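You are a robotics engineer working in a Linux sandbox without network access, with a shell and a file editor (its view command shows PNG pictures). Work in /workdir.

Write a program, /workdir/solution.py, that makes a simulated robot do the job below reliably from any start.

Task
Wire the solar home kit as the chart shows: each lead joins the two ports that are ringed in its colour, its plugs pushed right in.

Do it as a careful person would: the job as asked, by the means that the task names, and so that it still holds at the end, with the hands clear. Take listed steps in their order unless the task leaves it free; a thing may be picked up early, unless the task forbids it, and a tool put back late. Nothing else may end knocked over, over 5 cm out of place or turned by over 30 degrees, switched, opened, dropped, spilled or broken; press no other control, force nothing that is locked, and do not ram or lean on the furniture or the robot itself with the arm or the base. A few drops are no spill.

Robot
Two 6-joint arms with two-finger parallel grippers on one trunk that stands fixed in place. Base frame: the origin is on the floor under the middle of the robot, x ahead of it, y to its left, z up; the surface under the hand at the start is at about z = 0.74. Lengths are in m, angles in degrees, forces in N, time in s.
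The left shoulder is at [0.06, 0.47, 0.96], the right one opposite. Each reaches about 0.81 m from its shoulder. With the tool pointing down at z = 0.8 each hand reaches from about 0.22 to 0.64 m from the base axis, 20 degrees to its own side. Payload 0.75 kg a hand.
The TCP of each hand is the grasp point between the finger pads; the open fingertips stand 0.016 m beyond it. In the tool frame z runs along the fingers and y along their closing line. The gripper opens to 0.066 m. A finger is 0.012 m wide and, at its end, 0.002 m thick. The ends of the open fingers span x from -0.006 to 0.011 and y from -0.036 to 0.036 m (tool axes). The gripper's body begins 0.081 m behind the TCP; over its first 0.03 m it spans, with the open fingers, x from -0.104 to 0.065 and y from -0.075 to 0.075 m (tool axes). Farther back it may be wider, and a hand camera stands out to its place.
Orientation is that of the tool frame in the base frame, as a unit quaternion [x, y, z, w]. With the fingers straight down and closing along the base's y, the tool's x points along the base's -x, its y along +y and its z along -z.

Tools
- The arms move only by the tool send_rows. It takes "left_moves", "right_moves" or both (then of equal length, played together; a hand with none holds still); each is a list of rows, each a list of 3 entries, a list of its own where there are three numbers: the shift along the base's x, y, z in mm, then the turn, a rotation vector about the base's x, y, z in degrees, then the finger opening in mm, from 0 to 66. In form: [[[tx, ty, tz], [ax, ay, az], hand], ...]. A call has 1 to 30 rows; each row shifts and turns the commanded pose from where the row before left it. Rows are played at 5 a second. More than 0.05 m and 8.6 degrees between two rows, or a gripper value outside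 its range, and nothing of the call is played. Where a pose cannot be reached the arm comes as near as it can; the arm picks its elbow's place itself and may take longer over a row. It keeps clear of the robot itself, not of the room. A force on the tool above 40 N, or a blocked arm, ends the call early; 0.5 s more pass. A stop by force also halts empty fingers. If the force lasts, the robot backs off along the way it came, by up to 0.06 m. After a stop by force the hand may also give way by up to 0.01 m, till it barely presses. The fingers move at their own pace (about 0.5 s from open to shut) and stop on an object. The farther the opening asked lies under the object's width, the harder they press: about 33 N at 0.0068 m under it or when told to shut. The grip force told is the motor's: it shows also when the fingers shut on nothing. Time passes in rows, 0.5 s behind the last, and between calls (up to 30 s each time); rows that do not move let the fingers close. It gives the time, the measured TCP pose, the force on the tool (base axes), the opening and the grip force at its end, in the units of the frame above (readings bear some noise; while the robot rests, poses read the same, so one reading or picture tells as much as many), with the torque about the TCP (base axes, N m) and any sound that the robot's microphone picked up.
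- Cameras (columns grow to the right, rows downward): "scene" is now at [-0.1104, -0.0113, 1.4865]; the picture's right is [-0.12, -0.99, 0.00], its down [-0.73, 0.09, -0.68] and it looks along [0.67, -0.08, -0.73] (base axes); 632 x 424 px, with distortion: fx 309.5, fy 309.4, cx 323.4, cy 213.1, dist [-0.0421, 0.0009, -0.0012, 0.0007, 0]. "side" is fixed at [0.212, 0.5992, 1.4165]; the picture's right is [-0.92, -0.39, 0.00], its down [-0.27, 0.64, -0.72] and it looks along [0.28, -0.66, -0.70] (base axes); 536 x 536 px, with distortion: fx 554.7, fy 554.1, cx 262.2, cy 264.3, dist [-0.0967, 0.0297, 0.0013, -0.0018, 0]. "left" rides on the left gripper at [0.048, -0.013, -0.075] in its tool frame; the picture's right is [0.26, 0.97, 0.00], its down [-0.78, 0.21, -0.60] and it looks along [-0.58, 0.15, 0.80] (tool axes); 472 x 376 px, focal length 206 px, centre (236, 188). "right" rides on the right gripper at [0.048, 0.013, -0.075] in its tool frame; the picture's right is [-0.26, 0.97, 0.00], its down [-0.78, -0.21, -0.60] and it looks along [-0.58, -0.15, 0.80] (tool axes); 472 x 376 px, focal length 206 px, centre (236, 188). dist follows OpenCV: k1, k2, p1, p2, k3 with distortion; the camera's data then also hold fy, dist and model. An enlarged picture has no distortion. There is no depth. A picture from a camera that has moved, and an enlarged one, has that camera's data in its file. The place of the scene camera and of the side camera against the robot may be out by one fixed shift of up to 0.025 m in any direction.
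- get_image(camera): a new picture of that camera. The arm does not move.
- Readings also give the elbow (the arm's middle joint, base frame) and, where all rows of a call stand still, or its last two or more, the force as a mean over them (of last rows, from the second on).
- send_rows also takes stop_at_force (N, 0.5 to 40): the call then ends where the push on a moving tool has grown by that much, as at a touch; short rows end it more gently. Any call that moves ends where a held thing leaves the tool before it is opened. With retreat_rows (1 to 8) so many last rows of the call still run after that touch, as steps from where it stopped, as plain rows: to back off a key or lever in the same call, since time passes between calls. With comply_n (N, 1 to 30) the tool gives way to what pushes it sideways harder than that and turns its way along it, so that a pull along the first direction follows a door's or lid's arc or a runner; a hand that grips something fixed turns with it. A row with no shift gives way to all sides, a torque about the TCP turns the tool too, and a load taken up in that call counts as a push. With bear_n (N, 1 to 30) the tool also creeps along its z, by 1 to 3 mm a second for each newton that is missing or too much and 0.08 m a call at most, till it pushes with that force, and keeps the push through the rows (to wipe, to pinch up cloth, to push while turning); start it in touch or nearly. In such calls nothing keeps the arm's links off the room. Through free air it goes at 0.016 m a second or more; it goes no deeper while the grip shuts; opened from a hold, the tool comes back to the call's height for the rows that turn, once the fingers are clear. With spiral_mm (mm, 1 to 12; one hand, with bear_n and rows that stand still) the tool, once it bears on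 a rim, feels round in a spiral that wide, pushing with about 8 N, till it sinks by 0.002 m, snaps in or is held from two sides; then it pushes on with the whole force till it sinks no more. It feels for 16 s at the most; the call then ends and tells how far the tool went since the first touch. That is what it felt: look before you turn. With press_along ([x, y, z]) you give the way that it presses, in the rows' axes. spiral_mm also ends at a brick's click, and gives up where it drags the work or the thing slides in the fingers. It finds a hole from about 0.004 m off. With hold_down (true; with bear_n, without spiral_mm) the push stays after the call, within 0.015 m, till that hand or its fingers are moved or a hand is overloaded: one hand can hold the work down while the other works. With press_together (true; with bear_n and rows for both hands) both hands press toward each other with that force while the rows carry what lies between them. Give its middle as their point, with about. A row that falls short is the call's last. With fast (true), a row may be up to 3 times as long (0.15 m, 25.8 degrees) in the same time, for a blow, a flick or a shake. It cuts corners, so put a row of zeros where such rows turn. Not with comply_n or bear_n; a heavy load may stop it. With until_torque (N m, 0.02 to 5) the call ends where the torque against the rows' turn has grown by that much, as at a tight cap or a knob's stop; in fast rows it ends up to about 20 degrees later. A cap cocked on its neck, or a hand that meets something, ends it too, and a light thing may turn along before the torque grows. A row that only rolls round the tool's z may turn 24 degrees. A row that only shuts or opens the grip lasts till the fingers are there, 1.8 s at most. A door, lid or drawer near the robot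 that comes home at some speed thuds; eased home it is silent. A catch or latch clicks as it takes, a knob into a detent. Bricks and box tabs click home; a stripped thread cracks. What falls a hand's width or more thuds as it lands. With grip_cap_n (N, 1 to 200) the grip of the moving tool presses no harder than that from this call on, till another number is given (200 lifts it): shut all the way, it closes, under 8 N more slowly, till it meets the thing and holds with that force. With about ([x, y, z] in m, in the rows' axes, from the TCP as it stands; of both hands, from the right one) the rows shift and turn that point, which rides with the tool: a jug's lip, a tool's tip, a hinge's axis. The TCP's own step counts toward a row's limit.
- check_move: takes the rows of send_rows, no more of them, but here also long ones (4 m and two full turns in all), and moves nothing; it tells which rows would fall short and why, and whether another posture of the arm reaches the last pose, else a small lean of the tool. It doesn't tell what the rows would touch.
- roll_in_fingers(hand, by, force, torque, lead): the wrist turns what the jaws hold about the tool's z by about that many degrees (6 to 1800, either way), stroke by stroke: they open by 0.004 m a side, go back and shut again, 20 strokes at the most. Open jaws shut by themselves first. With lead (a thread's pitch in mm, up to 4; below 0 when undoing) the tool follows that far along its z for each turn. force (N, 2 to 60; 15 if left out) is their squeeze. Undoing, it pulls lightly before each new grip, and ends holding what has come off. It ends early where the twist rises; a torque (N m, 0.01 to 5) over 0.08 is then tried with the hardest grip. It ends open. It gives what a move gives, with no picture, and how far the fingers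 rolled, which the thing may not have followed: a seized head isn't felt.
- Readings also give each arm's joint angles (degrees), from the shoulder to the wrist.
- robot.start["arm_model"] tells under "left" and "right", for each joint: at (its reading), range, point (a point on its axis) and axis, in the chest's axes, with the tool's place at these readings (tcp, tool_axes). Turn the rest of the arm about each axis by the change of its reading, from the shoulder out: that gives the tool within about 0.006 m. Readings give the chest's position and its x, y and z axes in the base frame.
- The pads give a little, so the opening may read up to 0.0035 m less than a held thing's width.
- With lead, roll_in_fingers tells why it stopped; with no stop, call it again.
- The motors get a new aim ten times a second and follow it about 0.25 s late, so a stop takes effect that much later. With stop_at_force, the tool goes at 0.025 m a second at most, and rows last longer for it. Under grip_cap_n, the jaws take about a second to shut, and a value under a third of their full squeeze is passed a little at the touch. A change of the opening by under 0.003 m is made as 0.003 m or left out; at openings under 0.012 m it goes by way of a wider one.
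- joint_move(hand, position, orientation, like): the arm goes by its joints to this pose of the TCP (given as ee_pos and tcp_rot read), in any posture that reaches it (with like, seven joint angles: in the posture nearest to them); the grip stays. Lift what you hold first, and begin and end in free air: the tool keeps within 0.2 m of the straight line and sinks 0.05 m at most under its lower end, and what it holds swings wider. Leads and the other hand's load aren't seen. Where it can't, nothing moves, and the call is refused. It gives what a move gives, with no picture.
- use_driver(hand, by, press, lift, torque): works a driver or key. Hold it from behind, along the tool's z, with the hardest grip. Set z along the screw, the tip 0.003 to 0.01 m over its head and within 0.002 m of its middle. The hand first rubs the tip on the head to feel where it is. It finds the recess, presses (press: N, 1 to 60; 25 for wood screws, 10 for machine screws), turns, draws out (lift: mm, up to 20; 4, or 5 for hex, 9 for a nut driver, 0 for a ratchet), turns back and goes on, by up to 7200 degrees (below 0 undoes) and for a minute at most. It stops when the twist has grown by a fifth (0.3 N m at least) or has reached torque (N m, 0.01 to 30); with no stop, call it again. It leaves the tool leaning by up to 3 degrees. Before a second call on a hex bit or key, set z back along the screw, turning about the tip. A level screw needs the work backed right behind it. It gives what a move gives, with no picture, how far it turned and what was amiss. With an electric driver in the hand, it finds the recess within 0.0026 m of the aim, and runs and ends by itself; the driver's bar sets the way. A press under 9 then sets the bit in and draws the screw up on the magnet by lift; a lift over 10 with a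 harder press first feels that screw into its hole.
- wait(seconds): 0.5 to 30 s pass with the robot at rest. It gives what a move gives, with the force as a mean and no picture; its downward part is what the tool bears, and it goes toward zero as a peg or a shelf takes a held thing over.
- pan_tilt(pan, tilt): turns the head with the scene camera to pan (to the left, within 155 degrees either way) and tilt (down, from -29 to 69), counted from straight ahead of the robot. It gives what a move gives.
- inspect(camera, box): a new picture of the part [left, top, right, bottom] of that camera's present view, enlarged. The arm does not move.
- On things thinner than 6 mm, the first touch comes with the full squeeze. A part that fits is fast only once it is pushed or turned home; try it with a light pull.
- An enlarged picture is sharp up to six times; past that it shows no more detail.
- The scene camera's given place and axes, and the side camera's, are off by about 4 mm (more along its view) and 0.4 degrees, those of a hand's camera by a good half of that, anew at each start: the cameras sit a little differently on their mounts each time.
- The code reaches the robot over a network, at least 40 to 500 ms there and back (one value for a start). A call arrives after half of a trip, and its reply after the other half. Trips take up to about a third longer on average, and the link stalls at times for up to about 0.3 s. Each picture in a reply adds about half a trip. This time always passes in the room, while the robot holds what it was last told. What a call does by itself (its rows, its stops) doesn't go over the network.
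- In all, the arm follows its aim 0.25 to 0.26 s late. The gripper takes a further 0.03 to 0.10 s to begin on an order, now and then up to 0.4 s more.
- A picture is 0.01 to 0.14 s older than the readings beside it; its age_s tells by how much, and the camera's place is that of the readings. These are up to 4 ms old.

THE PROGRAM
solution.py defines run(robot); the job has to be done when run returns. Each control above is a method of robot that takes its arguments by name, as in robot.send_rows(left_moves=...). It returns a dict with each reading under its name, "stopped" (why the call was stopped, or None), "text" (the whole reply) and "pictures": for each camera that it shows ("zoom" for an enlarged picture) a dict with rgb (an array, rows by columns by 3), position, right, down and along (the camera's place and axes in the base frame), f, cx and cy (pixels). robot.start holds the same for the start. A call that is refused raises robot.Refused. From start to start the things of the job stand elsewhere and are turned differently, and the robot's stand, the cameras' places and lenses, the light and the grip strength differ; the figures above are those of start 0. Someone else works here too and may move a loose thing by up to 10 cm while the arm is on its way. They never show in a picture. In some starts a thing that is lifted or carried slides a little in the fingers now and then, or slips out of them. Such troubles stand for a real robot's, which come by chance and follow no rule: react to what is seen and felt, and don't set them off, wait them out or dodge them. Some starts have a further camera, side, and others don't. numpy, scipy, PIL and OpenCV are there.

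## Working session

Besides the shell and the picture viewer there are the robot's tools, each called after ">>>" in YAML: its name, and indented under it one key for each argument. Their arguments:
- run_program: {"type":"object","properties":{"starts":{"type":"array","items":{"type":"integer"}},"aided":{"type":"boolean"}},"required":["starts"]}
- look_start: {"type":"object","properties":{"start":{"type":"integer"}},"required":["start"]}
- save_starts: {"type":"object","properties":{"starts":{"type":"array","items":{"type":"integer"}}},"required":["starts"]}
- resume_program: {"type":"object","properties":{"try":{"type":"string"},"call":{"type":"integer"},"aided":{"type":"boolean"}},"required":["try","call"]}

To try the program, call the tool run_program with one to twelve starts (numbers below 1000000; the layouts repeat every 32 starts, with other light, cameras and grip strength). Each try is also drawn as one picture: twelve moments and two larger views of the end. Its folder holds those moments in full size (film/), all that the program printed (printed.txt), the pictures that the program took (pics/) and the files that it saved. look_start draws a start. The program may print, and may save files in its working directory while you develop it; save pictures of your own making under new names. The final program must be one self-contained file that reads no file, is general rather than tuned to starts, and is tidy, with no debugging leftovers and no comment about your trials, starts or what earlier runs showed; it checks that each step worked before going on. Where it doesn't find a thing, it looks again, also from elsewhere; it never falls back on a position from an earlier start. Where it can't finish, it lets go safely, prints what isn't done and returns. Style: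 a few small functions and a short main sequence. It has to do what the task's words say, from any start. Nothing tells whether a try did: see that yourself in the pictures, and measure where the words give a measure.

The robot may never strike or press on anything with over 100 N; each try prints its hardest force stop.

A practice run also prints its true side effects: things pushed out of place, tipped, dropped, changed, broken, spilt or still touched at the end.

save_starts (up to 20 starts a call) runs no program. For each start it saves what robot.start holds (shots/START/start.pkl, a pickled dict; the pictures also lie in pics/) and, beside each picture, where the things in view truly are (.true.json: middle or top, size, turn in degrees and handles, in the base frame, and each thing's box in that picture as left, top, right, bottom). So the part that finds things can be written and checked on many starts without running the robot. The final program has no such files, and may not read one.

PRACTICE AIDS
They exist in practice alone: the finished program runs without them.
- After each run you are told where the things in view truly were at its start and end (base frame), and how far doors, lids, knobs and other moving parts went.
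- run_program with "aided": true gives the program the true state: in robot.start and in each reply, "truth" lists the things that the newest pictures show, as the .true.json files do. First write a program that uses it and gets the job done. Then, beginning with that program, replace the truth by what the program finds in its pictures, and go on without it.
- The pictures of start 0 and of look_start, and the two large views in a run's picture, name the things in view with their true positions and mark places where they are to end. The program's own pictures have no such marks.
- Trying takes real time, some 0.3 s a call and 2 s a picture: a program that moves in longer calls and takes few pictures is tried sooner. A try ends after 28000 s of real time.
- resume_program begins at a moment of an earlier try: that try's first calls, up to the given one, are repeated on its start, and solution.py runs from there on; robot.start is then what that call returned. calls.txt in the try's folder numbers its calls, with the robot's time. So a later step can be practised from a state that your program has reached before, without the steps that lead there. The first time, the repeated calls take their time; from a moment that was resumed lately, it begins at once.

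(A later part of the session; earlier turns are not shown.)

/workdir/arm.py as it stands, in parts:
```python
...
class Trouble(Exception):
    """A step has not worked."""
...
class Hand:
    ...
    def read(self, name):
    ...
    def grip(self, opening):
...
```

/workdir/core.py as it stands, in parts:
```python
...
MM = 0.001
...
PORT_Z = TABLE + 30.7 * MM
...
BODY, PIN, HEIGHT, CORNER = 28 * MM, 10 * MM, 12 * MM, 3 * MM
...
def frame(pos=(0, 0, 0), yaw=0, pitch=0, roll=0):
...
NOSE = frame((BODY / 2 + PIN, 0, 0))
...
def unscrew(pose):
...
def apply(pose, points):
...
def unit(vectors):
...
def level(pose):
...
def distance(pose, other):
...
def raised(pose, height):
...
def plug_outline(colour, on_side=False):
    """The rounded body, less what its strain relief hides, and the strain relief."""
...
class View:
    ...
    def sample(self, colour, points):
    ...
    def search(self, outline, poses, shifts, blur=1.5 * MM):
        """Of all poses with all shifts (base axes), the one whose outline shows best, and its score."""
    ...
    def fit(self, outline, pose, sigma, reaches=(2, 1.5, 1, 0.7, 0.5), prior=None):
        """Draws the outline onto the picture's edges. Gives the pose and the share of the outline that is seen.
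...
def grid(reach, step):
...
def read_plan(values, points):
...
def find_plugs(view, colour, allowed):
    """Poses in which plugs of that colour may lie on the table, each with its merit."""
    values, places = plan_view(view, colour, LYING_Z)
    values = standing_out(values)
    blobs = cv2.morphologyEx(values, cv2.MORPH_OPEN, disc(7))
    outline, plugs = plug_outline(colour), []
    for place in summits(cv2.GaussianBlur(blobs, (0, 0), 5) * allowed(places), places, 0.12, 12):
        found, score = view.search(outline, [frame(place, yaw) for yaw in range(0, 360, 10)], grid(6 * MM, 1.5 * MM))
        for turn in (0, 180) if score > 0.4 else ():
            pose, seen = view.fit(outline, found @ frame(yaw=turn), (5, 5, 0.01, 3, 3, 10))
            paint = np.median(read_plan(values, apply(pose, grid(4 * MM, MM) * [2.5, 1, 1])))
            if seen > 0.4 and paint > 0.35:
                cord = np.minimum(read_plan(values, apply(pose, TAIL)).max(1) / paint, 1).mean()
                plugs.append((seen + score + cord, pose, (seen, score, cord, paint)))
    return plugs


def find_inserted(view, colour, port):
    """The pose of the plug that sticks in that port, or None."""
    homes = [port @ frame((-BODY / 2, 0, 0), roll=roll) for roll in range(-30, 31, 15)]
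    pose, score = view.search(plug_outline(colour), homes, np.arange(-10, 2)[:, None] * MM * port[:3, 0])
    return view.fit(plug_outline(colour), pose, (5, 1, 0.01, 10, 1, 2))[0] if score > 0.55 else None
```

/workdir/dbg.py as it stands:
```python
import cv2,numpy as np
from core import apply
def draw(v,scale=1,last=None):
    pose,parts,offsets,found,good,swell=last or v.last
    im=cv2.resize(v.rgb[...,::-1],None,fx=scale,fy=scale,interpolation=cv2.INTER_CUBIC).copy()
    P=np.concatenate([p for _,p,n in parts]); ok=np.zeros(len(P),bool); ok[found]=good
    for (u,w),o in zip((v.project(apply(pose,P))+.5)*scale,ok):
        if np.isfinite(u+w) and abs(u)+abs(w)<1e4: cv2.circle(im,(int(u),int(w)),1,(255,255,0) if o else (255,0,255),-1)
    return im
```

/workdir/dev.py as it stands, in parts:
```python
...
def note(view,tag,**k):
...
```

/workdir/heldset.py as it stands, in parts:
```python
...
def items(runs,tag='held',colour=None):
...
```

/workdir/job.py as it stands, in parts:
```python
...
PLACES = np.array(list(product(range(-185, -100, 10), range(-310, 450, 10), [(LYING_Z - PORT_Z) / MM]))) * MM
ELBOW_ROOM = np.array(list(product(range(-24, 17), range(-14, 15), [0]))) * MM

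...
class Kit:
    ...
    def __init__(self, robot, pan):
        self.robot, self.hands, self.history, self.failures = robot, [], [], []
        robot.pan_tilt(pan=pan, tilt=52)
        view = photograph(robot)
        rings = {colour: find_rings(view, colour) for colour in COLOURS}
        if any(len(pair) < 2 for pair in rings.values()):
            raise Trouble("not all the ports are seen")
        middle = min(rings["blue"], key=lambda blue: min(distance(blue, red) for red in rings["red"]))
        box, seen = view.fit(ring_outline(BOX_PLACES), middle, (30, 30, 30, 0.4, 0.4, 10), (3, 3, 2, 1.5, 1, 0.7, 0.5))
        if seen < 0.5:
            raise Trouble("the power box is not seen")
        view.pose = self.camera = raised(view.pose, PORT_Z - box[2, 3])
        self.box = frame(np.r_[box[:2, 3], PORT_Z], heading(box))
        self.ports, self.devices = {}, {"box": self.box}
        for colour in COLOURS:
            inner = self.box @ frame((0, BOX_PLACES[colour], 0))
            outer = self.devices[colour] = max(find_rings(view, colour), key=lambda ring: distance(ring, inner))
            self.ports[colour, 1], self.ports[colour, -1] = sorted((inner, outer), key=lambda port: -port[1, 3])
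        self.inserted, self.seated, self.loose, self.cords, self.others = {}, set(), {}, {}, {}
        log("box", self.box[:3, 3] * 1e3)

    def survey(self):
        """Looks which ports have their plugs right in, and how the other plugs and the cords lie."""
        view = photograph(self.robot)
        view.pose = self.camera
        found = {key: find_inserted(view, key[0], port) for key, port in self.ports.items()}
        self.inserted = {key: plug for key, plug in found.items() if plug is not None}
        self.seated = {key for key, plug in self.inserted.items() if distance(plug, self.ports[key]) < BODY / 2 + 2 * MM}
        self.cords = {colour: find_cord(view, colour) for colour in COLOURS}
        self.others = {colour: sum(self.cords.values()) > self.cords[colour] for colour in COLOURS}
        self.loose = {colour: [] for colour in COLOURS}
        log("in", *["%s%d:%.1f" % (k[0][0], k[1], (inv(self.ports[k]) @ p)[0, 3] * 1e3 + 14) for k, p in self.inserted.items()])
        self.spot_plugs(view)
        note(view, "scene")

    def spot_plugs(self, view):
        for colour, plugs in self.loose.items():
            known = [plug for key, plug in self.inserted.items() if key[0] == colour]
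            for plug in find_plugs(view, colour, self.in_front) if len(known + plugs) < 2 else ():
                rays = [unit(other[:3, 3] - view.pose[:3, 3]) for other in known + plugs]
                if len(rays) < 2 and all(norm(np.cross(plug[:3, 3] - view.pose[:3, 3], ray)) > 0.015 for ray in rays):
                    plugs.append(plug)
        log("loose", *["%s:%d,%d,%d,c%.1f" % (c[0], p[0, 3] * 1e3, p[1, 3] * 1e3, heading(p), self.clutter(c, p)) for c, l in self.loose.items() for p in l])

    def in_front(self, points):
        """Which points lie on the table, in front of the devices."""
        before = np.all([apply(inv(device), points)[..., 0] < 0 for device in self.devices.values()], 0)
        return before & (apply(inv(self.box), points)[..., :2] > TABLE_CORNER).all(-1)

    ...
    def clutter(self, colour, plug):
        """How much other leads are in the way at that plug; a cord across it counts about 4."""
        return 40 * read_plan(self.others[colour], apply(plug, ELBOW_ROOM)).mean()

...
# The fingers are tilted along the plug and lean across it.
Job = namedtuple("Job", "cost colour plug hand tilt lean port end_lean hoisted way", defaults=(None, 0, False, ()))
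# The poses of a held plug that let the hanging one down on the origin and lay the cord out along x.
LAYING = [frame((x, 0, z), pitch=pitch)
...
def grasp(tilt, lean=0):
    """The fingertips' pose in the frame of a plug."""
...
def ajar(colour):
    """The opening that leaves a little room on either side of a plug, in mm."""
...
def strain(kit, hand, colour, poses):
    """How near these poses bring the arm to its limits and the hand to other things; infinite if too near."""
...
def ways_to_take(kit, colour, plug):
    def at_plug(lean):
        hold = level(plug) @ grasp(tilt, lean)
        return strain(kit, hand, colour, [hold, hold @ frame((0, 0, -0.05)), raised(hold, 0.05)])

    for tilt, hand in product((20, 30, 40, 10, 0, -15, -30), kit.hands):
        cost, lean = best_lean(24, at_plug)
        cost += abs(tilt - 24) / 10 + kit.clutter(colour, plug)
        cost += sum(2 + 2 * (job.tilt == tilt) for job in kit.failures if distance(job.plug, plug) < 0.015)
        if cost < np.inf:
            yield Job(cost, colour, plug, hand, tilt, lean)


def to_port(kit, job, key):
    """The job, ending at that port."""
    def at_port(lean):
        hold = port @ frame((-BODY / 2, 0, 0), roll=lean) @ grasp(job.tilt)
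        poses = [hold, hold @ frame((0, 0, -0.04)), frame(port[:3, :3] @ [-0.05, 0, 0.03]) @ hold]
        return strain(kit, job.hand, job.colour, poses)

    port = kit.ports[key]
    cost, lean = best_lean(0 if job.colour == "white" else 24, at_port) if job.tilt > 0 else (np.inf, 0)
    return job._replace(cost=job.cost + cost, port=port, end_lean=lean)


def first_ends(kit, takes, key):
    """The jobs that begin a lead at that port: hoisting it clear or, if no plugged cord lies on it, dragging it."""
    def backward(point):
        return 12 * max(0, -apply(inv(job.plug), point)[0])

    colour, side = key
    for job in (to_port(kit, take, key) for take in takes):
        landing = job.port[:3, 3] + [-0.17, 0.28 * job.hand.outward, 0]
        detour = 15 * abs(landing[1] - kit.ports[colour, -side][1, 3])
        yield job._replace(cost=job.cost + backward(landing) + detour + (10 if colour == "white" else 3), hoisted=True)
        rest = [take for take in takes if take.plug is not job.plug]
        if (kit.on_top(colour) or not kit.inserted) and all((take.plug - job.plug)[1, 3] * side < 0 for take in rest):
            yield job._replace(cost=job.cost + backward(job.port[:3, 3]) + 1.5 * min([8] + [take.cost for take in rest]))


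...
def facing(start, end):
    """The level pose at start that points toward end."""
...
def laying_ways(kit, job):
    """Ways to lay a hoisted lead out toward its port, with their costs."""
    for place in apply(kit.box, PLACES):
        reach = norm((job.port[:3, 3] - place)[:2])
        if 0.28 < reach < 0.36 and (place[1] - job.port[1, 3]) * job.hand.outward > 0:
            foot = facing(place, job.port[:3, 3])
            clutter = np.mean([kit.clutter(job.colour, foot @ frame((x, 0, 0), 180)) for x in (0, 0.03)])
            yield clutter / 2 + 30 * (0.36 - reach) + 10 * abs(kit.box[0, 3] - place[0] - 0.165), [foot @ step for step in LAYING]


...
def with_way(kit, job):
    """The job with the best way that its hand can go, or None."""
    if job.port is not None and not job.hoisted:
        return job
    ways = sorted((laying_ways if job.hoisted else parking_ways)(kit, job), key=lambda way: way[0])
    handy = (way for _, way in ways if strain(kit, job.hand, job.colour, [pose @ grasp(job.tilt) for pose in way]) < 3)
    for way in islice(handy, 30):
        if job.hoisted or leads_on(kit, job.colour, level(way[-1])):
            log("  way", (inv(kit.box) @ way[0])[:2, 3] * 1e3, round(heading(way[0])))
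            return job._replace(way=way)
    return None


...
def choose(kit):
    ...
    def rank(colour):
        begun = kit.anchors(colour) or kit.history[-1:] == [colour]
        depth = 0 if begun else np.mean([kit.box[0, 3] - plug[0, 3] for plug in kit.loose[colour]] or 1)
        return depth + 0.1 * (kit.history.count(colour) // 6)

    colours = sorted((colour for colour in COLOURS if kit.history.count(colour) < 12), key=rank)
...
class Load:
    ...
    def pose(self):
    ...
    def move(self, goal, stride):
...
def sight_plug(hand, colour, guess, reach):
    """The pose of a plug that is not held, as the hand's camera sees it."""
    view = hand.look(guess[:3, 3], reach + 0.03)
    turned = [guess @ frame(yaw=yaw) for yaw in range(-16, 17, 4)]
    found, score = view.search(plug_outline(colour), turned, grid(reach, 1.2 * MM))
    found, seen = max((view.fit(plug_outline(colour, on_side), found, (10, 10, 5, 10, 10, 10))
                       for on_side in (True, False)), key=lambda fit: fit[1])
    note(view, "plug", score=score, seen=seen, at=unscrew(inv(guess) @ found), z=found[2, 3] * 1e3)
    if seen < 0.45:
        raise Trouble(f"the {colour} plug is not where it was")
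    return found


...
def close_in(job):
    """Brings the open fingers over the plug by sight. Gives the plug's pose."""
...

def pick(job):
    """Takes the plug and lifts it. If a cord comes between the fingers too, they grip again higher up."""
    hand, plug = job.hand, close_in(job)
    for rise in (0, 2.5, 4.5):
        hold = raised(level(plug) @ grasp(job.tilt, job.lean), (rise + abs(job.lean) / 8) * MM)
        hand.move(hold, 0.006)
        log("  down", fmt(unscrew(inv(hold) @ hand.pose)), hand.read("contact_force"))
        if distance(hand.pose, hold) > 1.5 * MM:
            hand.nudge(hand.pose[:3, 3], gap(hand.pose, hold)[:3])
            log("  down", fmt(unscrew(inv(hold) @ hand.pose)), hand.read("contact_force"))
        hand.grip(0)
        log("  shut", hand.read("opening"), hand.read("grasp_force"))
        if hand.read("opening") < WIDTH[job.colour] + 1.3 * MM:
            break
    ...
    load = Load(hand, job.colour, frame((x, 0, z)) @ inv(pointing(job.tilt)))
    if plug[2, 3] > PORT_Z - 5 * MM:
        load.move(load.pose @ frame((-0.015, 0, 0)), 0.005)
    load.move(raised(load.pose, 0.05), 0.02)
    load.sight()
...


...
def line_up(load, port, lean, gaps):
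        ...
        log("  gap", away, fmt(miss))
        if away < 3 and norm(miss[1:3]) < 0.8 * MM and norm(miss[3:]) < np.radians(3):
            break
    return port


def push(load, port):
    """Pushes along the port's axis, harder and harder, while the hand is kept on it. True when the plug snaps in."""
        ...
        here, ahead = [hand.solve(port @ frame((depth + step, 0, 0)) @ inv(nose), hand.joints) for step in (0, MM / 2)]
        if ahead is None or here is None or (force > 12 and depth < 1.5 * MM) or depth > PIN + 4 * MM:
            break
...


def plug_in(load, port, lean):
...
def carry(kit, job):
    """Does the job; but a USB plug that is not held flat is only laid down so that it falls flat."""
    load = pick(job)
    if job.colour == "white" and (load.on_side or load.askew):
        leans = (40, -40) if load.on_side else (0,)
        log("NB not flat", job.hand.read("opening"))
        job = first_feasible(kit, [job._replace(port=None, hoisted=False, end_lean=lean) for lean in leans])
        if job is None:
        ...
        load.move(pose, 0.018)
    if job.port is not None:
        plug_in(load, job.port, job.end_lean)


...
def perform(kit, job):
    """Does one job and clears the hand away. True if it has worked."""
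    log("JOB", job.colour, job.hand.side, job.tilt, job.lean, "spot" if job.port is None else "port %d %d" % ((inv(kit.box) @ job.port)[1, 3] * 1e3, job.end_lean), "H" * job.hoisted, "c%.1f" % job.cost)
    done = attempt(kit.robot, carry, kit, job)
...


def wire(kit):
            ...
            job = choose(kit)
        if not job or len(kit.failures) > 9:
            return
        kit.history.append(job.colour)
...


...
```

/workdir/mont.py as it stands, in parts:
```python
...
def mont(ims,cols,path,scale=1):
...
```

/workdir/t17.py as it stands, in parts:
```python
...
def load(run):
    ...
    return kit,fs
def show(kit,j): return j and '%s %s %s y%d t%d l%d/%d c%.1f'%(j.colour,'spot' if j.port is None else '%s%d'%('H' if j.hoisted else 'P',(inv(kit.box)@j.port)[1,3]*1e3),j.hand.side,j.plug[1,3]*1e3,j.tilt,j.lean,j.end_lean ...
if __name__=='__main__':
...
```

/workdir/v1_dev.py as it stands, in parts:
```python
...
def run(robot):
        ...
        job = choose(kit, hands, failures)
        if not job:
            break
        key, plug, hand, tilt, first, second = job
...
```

View /workdir/v/a.png

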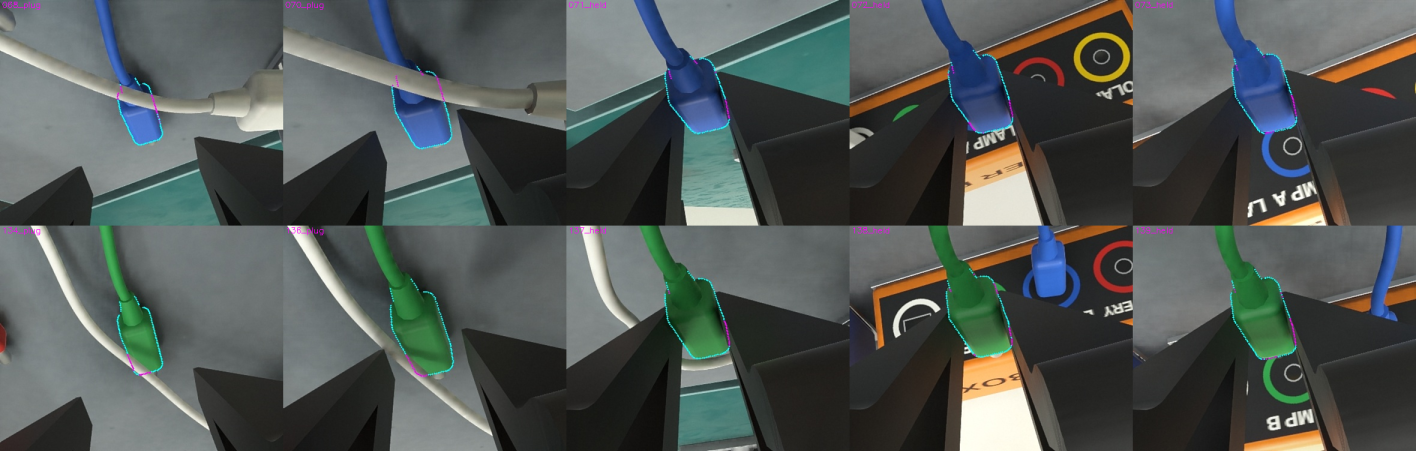

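```bash
cd /workdir && cat > t28.py <<'P'
from heldset import *
import sys
from dbg import draw
from mont import mont
last=None; D=[]
for name,j,c,op,v,guess,d in items(sys.argv[1:],tag='plug'):
    if (name[:-4],j)==last: continue
    last=(name[:-4],j); found=d['last']
    s=[max(v.fit(plug_outline(c,o),found@frame(yaw=t),(10,10,5,10,10,10))[1] for o in (True,False)) for t in (0,180)]
    D.append((s[0]-s[1],name,c,s))
D.sort(); print(len(D),np.percentile([d[0] for d in D],[5,25,50,75]).round(2))
for d in D[:14]: print('%.2f'%d[0],d[1],d[2],np.round(d[3],2))
last=None; R=[]
for name,j,c,op,v,guess,d in items(sys.argv[1:],tag='held'):
    if (name[:-4],j)==last: continue
    last=(name[:-4],j); found=d['last']
    pts=np.array(list(product(range(-10,9),range(-3,4),[6])))*MM
    val=v.sample(c,apply(found,pts)); R.append((np.mean(abs(val-np.median(val))>.4),name,c,v))
R.sort(key=lambda r:-r[0]); print([(round(r[0],2),r[1]) for r in R[:10]])
mont([r[3].rgb[...,::-1] for r in R[:6]],6,'v/a.png',.55)
P
python3 t28.py runs/02[0124]_*
```

```text
186 [0.02 0.14 0.18 0.19]
-0.09 024_start71/054 white [0.75 0.84]
-0.07 024_start71/077 white [0.68 0.75]
-0.05 024_start71/154 white [0.37 0.42]
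-0.04 024_start71/121 white [0.62 0.66]
-0.04 024_start71/195 white [0.4  0.44]
-0.01 024_start71/119 white [0.4  0.41]
-0.00 024_start71/199 white [0.4  0.41]
-0.00 024_start71/191 white [0.42 0.42]
0.02 024_start71/189 white [0.39 0.37]
0.02 024_start71/193 white [0.4  0.38]
0.02 024_start71/197 white [0.29 0.27]
0.03 024_start65/111 blue [0.6  0.57]
0.04 020_start14/226 green [0.77 0.73]
0.05 021_start3/020 white [0.92 0.87]
[(np.float64(0.16), '024_start68/061'), (np.float64(0.11), '021_start13/021'), (np.float64(0.11), '022_start56/043'), (np.float64(0.08), '024_start71/124'), (np.float64(0.04), '024_start65/114'), (np.float64(0.02), '024_start70/059'), (np.float64(0.0), '020_start14/025'), (np.float64(0.0), '020_start14/056'), (np.float64(0.0), '020_start14/072'), (np.float64(0.0), '020_start14/088')]
```

View /workdir/v/a.png

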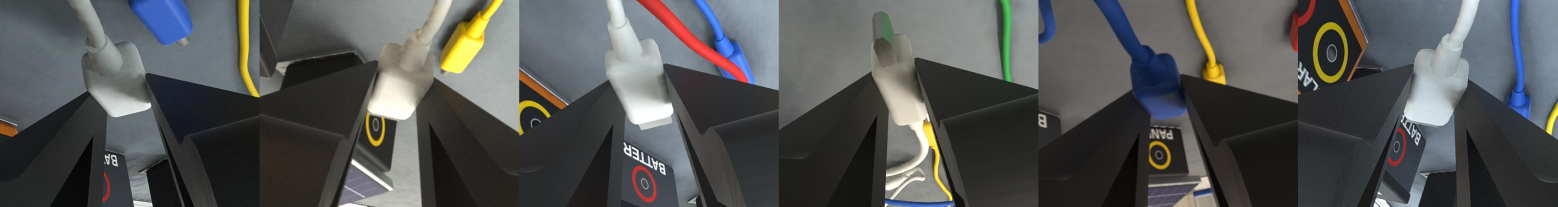

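```bash
cd /workdir && python3 - <<'P'
def sub(s,a,b):
    assert s.count(a)==1,(s.count(a),a); return s.replace(a,b)
s=open('core.py').read()
s=sub(s,"plugs.append((seen + score + cord, pose, (seen, score, cord, paint)))","plugs.append((seen + score + cord, pose))")
s=sub(s,"if score > 0.55 else None","if score > 0.45 else None")
open('core.py','w').write(s)

s=open('job.py').read()
s=sub(s,"ELBOW_ROOM = np.array(list(product(range(-24, 17), range(-14, 15), [0]))) * MM","ELBOW_ROOM = np.array(list(product(range(-24, 26), range(-14, 15), [0]))) * MM")
s=sub(s,"return 40 * read_plan(self.others[colour]","return 50 * read_plan(self.others[colour]")
s=sub(s,"self.inserted, self.seated, self.loose, self.cords, self.others = {}, set(), {}, {}, {}",
        "self.inserted, self.deepest, self.seated, self.loose, self.cords, self.others = {}, {}, set(), {}, {}, {}")
s=sub(s,'''        self.seated = {key for key, plug in self.inserted.items() if distance(plug, self.ports[key]) < BODY / 2 + 2 * MM}
''','''        depths = {key: BODY / 2 - distance(plug, self.ports[key]) for key, plug in self.inserted.items()}
        self.deepest = {key: max(depth, self.deepest.get(key, -MM)) for key, depth in depths.items()}
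        self.seated = {key for key, depth in depths.items() if depth > self.deepest[key] - 1.1 * MM}
''')
s=sub(s,'''    def spot_plugs(self, view):
        for colour, plugs in self.loose.items():
            known = [plug for key, plug in self.inserted.items() if key[0] == colour]
            for plug in find_plugs(view, colour, self.in_front) if len(known + plugs) < 2 else ():
                rays = [unit(other[:3, 3] - view.pose[:3, 3]) for other in known + plugs]
''','''    def spot_plugs(self, view):
        """Adds the likeliest loose plugs in the view, up to two plugs of a colour."""
        for colour, plugs in self.loose.items():
            known = [plug for key, plug in self.inserted.items() if key[0] == colour]
            found = find_plugs(view, colour, self.in_front) if len(known + plugs) < 2 else ()
            for _, plug in sorted(found, key=lambda pair: 0.3 * len(self.failed_at(pair[1])) - pair[0]):
                rays = [unit(other[:3, 3] - view.pose[:3, 3]) for other in known + plugs]
''')
s=sub(s,'''    def in_front(self, points):''','''    def failed_at(self, plug):
        """The jobs that have failed on a plug that lay like this one."""
        return [job for job in self.failures if distance(job.plug @ NOSE, plug @ NOSE) < 0.015]

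    def in_front(self, points):''')
s=sub(s,"for job in kit.failures if distance(job.plug, plug) < 0.015)","for job in kit.failed_at(plug))")
s=sub(s,'''        hold = level(plug) @ grasp(tilt, lean)
        return strain(kit, hand, colour, [hold, hold @ frame((0, 0, -0.05)), raised(hold, 0.05)])
''','''        hold, drawn = level(plug) @ grasp(tilt, lean), level(plug) @ DRAWN @ grasp(tilt, lean)
        return strain(kit, hand, colour, [hold, hold @ frame((0, 0, -0.05)), drawn, raised(drawn, 0.05)])
''')
s=sub(s,'''# The poses of a held plug that let''','''# A plug is first drawn back: out of its port, or from under a cord that lies across its pin.
DRAWN = frame((-0.022, 0, 0.002))
# The poses of a held plug that let''')
# jobs carry the port's key
s=sub(s,'''"cost colour plug hand tilt lean port end_lean hoisted way"''','''"cost colour plug hand tilt lean key end_lean hoisted way"''')
s=sub(s,"return job._replace(cost=job.cost + cost, port=port, end_lean=lean)","return job._replace(cost=job.cost + cost, key=key, end_lean=lean)")
s=sub(s,'''    colour, side = key
''','''    (colour, side), port = key, kit.ports[key][:3, 3]
''')
s=sub(s,"landing = job.port[:3, 3] + [","landing = port + [")
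s=sub(s,"backward(job.port[:3, 3])","backward(port)")
s=sub(s,'''    for place in apply(kit.box, PLACES):
        reach = norm((job.port[:3, 3] - place)[:2])
        if 0.28 < reach < 0.36 and (place[1] - job.port[1, 3]) * job.hand.outward > 0:
            foot = facing(place, job.port[:3, 3])
''','''    port = kit.ports[job.key][:3, 3]
    for place in apply(kit.box, PLACES):
        reach = norm((port - place)[:2])
        if 0.28 < reach < 0.36 and (place[1] - port[1]) * job.hand.outward > 0:
            foot = facing(place, port)
''')
s=sub(s,"    if job.port is not None and not job.hoisted:","    if job.key and not job.hoisted:")
s=sub(s,"job._replace(port=None, hoisted=False","job._replace(key=None, hoisted=False")
s=sub(s,'''    if job.port is not None:
        plug_in(load, job.port, job.end_lean)
''','''    if job.key:
        kit.deepest.pop(job.key, None)
        plug_in(load, kit.ports[job.key], job.end_lean)
''')
s=sub(s,'''"spot" if job.port is None else "port %d %d" % ((inv(kit.box) @ job.port)[1, 3] * 1e3, job.end_lean)''','''"spot" if job.key is None else "port %d %d" % ((inv(kit.box) @ kit.ports[job.key])[1, 3] * 1e3, job.end_lean)''')
s=sub(s,'''        return depth + 0.1 * (kit.history.count(colour) // 6)
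''','''        return depth + 0.1 * (kit.history.count(colour) // 6 + [job.colour for job in kit.failures].count(colour) // 2)
''')
s=sub(s,"        if not job or len(kit.failures) > 9:\n","        if not job:\n")
s=sub(s,'''    found, score = view.search(plug_outline(colour), turned, grid(reach, 1.2 * MM))
    found, seen = max((view.fit(plug_outline(colour, on_side), found, (10, 10, 5, 10, 10, 10))
                       for on_side in (True, False)), key=lambda fit: fit[1])
    note(view, "plug", score=score, seen=seen, at=unscrew(inv(guess) @ found), z=found[2, 3] * 1e3)
    if seen < 0.45:
        raise Trouble(f"the {colour} plug is not where it was")
    return found
''','''    start = view.search(plug_outline(colour), turned, grid(reach, 1.2 * MM))[0]
    (_, reversed_seen), (found, seen) = (
        max((view.fit(plug_outline(colour, on_side), start @ frame(yaw=yaw), (10, 10, 5, 10, 10, 10))
             for on_side in (True, False)), key=lambda fit: fit[1]) for yaw in (180, 0))
    note(view, "plug", rev=reversed_seen, seen=seen, at=unscrew(inv(guess) @ found), z=found[2, 3] * 1e3)
    if seen < max(0.48, reversed_seen - 0.02):
        raise Trouble(f"the {colour} plug does not lie as it seemed to")
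    return found
''')
s=sub(s,'''def pick(job):
    """Takes the plug and lifts it. If a cord comes between the fingers too, they grip again higher up."""
    hand, plug = job.hand, close_in(job)
    for rise in (0, 2.5, 4.5):
''','''def pick(job, crowded):
    """Takes the plug and lifts it. If a cord comes between the fingers too, they grip again higher up."""
    hand, plug = job.hand, close_in(job)
    if crowded:
        hand.grip(ajar(job.colour) - 5 + abs(job.lean) / 12)
    for rise in (0, 2.5, 4.5):
''')
s=sub(s,'''        if distance(hand.pose, hold) > 1.5 * MM:
''','''        if distance(hand.pose, hold) > 7 * MM:
            raise Trouble(f"something keeps the fingers off the {job.colour} plug")
        if distance(hand.pose, hold) > 1.5 * MM:
''')
s=sub(s,'''    if plug[2, 3] > PORT_Z - 5 * MM:
        load.move(load.pose @ frame((-0.015, 0, 0)), 0.005)
''','''    load.move(load.pose @ DRAWN, 0.006)
''')
s=sub(s,"    load = pick(job)\n","    load = pick(job, kit.clutter(job.colour, job.plug) > 6)\n")
s=sub(s,'''        if away < 3 and norm(miss[1:3]) < 0.8 * MM and norm(miss[3:]) < np.radians(3):
            break
    return port
''','''        if away < 3 and norm(miss[1:3]) < 0.8 * MM and norm(miss[3:]) < np.radians(3):
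            break
    if norm(miss[1:3]) > 2.5 * MM:
        raise Trouble(f"the {load.colour} plug does not line up with its port")
    return port
''')
s=sub(s,"(force > 12 and depth < 1.5 * MM)","(force > 12 and depth < (force - 9) / 4 * MM)")
open('job.py','w').write(s)
s=open('t17.py').read()
s=s.replace("j.port is None","j.key is None").replace("@j.port)","@kit.ports[j.key])")
open('t17.py','w').write(s)
P
grep -n "job.port\|\.port\b" job.py; ./build.sh arm.py job.py; grep -h "^  down" runs/024*/dev.txt | python3 -c "
import sys,re,numpy as np
a=np.array([re.search(r'\[(.*?)\]',l)[1].split()[:3] for l in sys.stdin],float); print(np.percentile(abs(a),[50,90,97,100],axis=0), np.sort(np.linalg.norm(a,axis=1))[-10:])"
for r in 024_start71 024_start69 024_start72; do python3 t17.py $r 0 2 3 6 | grep ">>"; done
```

```text
[[ 0.7    0.7    0.8  ]
 [ 2.2    1.9    2.7  ]
 [ 3.14   2.6    6.348]
 [ 4.6    8.5   16.2  ]] [ 4.18090899  4.35889894  5.11957029  5.80603135 10.17152889 10.31358328
 11.12339876 11.41490254 15.23088967 16.37925517]
>> 0 white P-282 right y-130 t20 l16/0 c7.5 0.8s
>> 2 white spot left y210 t30 l-16/0 c22.8 0.5s
>> 3 white H-66 right y-48 t10 l-8/0 c18.4 0.4s
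>> 6 white H-66 right y-19 t20 l16/0 c14.3 0.5s
>> 0 white P-283 right y-115 t20 l16/0 c4.5 0.9s
>> 2 blue H0 right y60 t30 l-8/16 c16.6 1.1s
>> 3 blue P-135 right y-236 t20 l0/0 c1.1 0.7s
>> 6 white P-283 right y-251 t20 l0/0 c1.5 0.4s
>> 0 white P-282 right y-130 t20 l8/0 c5.1 0.8s
>> 2 blue H0 right y-208 t30 l0/8 c11.1 1.4s
>> 3 blue P-135 right y-264 t30 l0/0 c12.4 0.5s
>> 6 blue P-135 right y-261 t30 l0/0 c2.6 0.5s
```

```bash
cd /workdir && for d in runs/024*; do python3 - $d <<'P'
import sys,re,numpy as np
L=open(sys.argv[1]+'/dev.txt').read().split('\n')
for i,l in enumerate(L):
    if l.startswith('JOB'): j=l
    if l.startswith('  down') and np.linalg.norm(np.array(re.search(r'\[(.*?)\]',l)[1].split()[:3],float))>5 and '72' not in sys.argv[1]: print(sys.argv[1],j); print('\n'.join(x[:150] for x in L[i-1:i+4]))
P
done; python3 summ.py runs/024_start6[568] runs/024_start73 | sed 's/; the commanded pose.*//' | grep -v "^yellow\|^red\|^errors" | cut -c1-220
```

```text
runs/024_start68 JOB white right 40 0 port -66 0  c13.4
060_plug score=0.99 seen=0.99 at=[ 0.5 -0.5  0.1  0.2 -0.4  0.7] z=744.06
  down [-4.6 -8.5 -3.6  0.7 -1.1  0.6] [-4.7, -8.2, 7.9]
    nudge want [-8.6  0.9 -5.7] cmd [-6.8  2.5  5.1] miss [ 8.4 -1.5  5.5] dq [ 0.7  0.   0.8 -0.4 -0.3  0.8] [ 0.1 -0.3  0.7 -0.2 -0.7  1. ]
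  down [-4.  -8.5 -3.9  1.  -1.2  1.5] [9.2, 8.2, 3.2]
  shut 0.0147 32.8
runs/024_start68 JOB white right 40 0 port -66 0  c13.4
    nudge want [-8.6  0.9 -5.7] cmd [-6.8  2.5  5.1] miss [ 8.4 -1.5  5.5] dq [ 0.7  0.   0.8 -0.4 -0.3  0.8] [ 0.1 -0.3  0.7 -0.2 -0.7  1. ]
  down [-4.  -8.5 -3.9  1.  -1.2  1.5] [9.2, 8.2, 3.2]
  shut 0.0147 32.8
061_held score=0.83 seen=0.74 at=[-1.2 -0.1 -1.   0.   1.6  0. ]
062_held score=0.92 seen=0.78 at=[-1.3  0.1  0.4  0.   3.8  0.2]
runs/024_start71 JOB blue left 20 0 port 0 -8  c6.4
040_plug score=1.00 seen=1.00 at=[ 2.   0.4 -1.1  2.6 -3.5 -0.4] z=742.48
  down [ 3.5  1.1 -4.5  0.3  0.3 -0.2] [1.4, -3.7, 6.6]
    nudge want [ 1.7  4.7 -3. ] cmd [ 2.1  4.2 -1.7] miss [-1.6 -4.4  2.1] dq [-0.5  0.   0.7 -0.2 -0.6 -0.3] [ 0.   0.   0.2 -0.1 -0.3 -0.4]
  down [ 3.6  1.  -3.5  0.5  0.3  0.3] [0.8, -6.1, 9.8]
  shut 0.0119 30.4
runs/024_start71 JOB blue left 20 0 port 0 -8  c6.4
    nudge want [ 1.7  4.7 -3. ] cmd [ 2.1  4.2 -1.7] miss [-1.6 -4.4  2.1] dq [-0.5  0.   0.7 -0.2 -0.6 -0.3] [ 0.   0.   0.2 -0.1 -0.3 -0.4]
  down [ 3.6  1.  -3.5  0.5  0.3  0.3] [0.8, -6.1, 9.8]
  shut 0.0119 30.4
041_held score=0.99 seen=0.92 at=[ 0.3  0.2  1.  -0.   0.7 -0.6]
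042_held score=0.95 seen=0.78 at=[-0.1  0.1 -0.1 -0.1  0.5  1. ]
== runs/024_start65
white right 20 8 port -282 0  c5.7 | plug [1.0, 1.0, 1.0] dn 2 op 0.0149 | piv -0.7 held 0.79 port 0.49 gaps 10 0.2,-0.3 | push ['12:0.4', '18:10.1!']
white right 40 0 port -66 0  c5.7 | plug [0.95, 0.9, 0.93] dn 2 op 0.0149 | piv 2.3 held 0.6 port 0.33 gaps 15 0.7,0.2 | push ['12:-0.5', '21:3.4', '21:8.!'] STOP stopped in row 2 (right hand): the arm was blocked
blue left 20 0 port 0 -8 H c11.3 | plug [1.0, 0.98, 1.0] dn 2 op 0.0119 | piv 1.4 held 0.72 port 0.42 gaps 8 0.4,0.3 | push ['12:9.5!']
blue left 20 0 spot  c7.6 | plug [1.0, 0.98, 0.99] dn 1 op 0.0119 | piv 5.5 held 0.69 port 0 gaps 0  | push []
blue right 40 0 port -135 0  c3.3 | plug [0.6, 0.95, 0.95] dn 2 op 0.0119 | piv 4.2 held 0.6 port 0.26 gaps 5 0.3,0.1 | push ['21:8.4!']
green right 30 0 port -33 0 H c6.7 | plug [1.0, 0.99, 0.98] dn 2 op 0.0119 | piv -0.4 held 0.81 port 0.39 gaps 5 -0.2,-0.6 | push ['15:11.4!']
green right 20 0 port -212 0  c1.1 | plug [1.0, 0.99, 1.0] dn 2 op 0.011 | piv -3.3 held 0.86 port 0.4 gaps 7 -0.4,-0.1 | push ['21:11.2!']
== runs/024_start66
white right 20 8 port -282 0  c5.7 | plug [0.99, 1.0, 1.0] dn 1 op 0.0149 | piv -3.5 held 0.79 port 0.57 gaps 5 0.1,0.3 | push ['18:10.2!']
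white right 20 0 port -66 0  c4.4 | plug [0.96, 0.99, 0.99] dn 2 op 0.0149 | piv 1.4 held 0.74 port 0.49 gaps 10 0.2,-0. | push ['24:4.7', '12:7.5!'] STOP stopped in row 2 (right hand): the arm was blocked
blue right 30 8 port 0 0 H c7.8 | plug [1.0, 1.0, 1.0] dn 2 op 0.0119 | piv 0.0 held 0.78 port 0.41 gaps 5 0.5,-0.3 | push ['18:9.6!']
blue right 20 0 port -135 0  c1.1 | plug [1.0, 0.99, 1.0] dn 2 op 0.0119 | piv 2.1 held 0.71 port 0.42 gaps 6 -0.2,0. | push ['21:10.3!']
green right 20 0 port -33 0 H c7.0 | plug [0.99, 1.0, 1.0] dn 1 op 0.0119 | piv 0.9 held 0.65 port 0.45 gaps 6 -0.4,-0.2 | push ['12:8.9!']
green right 20 0 port -212 0  c1.1 | plug [1.0, 0.99, 1.0] dn 2 op 0.0119 | piv -1.2 held 0.68 port 0.45 gaps 5 0.6,-0.4 | push ['15:10.5!']
== runs/024_start68
white right 10 8 port -282 0  c7.3 | plug [1.0, 1.0, 0.97] dn 1 op 0.0149 | piv -14.9 held 0.61 port 0.53 gaps 15 0.7,0.3 | push ['21:2.3', '18:12.5!'] STOP stopped in row 2 (right hand): the arm was blocked
white right 40 0 port -66 0  c13.4 | plug [1.0, 0.95, 0.99] dn 2 op 0.0147 | piv 5.8 held 0.72 port 0.34 gaps 10 -0.1,-0.2 | push ['12:0.1', '18:8.7!']
blue left 20 0 port 0 0 H c10.5 | plug [1.0, 1.0, 0.98] dn 2 op 0.0117 | piv -0.9 held 0.59 port 0.46 gaps 5 0.4,-0.4 | push ['15:10.4!']
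blue left 30 0 port -135 -24  c5.2 | plug [1.0, 0.99, 0.96] dn 1 op 0.0118 | piv -3.0 held 0.72 port 0.42 gaps 5 -0.4,0.4 | push ['15:7.9!']
green right 30 0 port -33 16 H c9.0 | plug [1.0, 1.0, 1.0] dn 1 op 0.0118 | piv -2.5 held 0.83 port 0.35 gaps 14 0.3,0.2 | push ['18:7.1', '18:2.8', '12:8.8!'] STOP stopped in row 2 (right hand): the arm was blocked
green right 20 0 port -213 0  c1.1 | plug [1.0, 1.0, 1.0] dn 2 op 0.0118 | piv -0.8 held 0.78 port 0.46 gaps 5 0.5,-0.1 | push ['18:10.3!']
== runs/024_start73
white right 20 16 port -282 0  c5.6 | plug [0.94, 0.92, 0.92] dn 1 op 0.016 | piv -1.8 held 0.81 port 0.51 gaps 5 -0.3,0.2 | push ['21:11.7!']
white right 30 0 port -66 0  c4.5 | plug [0.99, 0.95, 0.97] dn 2 op 0.0149 | piv 2.4 held 0.74 port 0.53 gaps 5 0.6,-0.2 | push ['18:8.3!']
blue left 20 0 port 0 -8 H c11.3 | plug [1.0, 0.98, 1.0] dn 1 op 0.0118 | piv -0.8 held 0.76 port 0.42 gaps 6 -0.6,-0.3 | push ['18:8.9!']
blue left 20 0 spot  c12.0 | plug [0.93, 0.93, 0.92] dn 1 op 0.012 | piv 0.2 held 0.87 port 0 gaps 0  | push []
blue right 10 -24 port -134 0  c8.3 | plug [0.87, 0.9, 0.9] dn 1 op 0.0122 | piv 4.4 held 0.7 port 0.47 gaps 5 -0.4,0.1 | push ['18:10.7!']
green right 30 0 port -33 0 H c6.2 | plug [0.99, 1.0, 0.96] dn 1 op 0.0118 | piv -0.5 held 0.72 port 0.39 gaps 5 -0.2,-0. | push ['15:10.8!'] NB nearest [-0.   0.  -0.   0.1 -0.7 -0.6]
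green right 20 0 port -212 0  c1.2 | plug [1.0, 1.0, 1.0] dn 1 op 0.0109 | piv -0.9 held 0.75 port 0.4 gaps 5 0.1,-0.5 | push ['15:12.8!']
```

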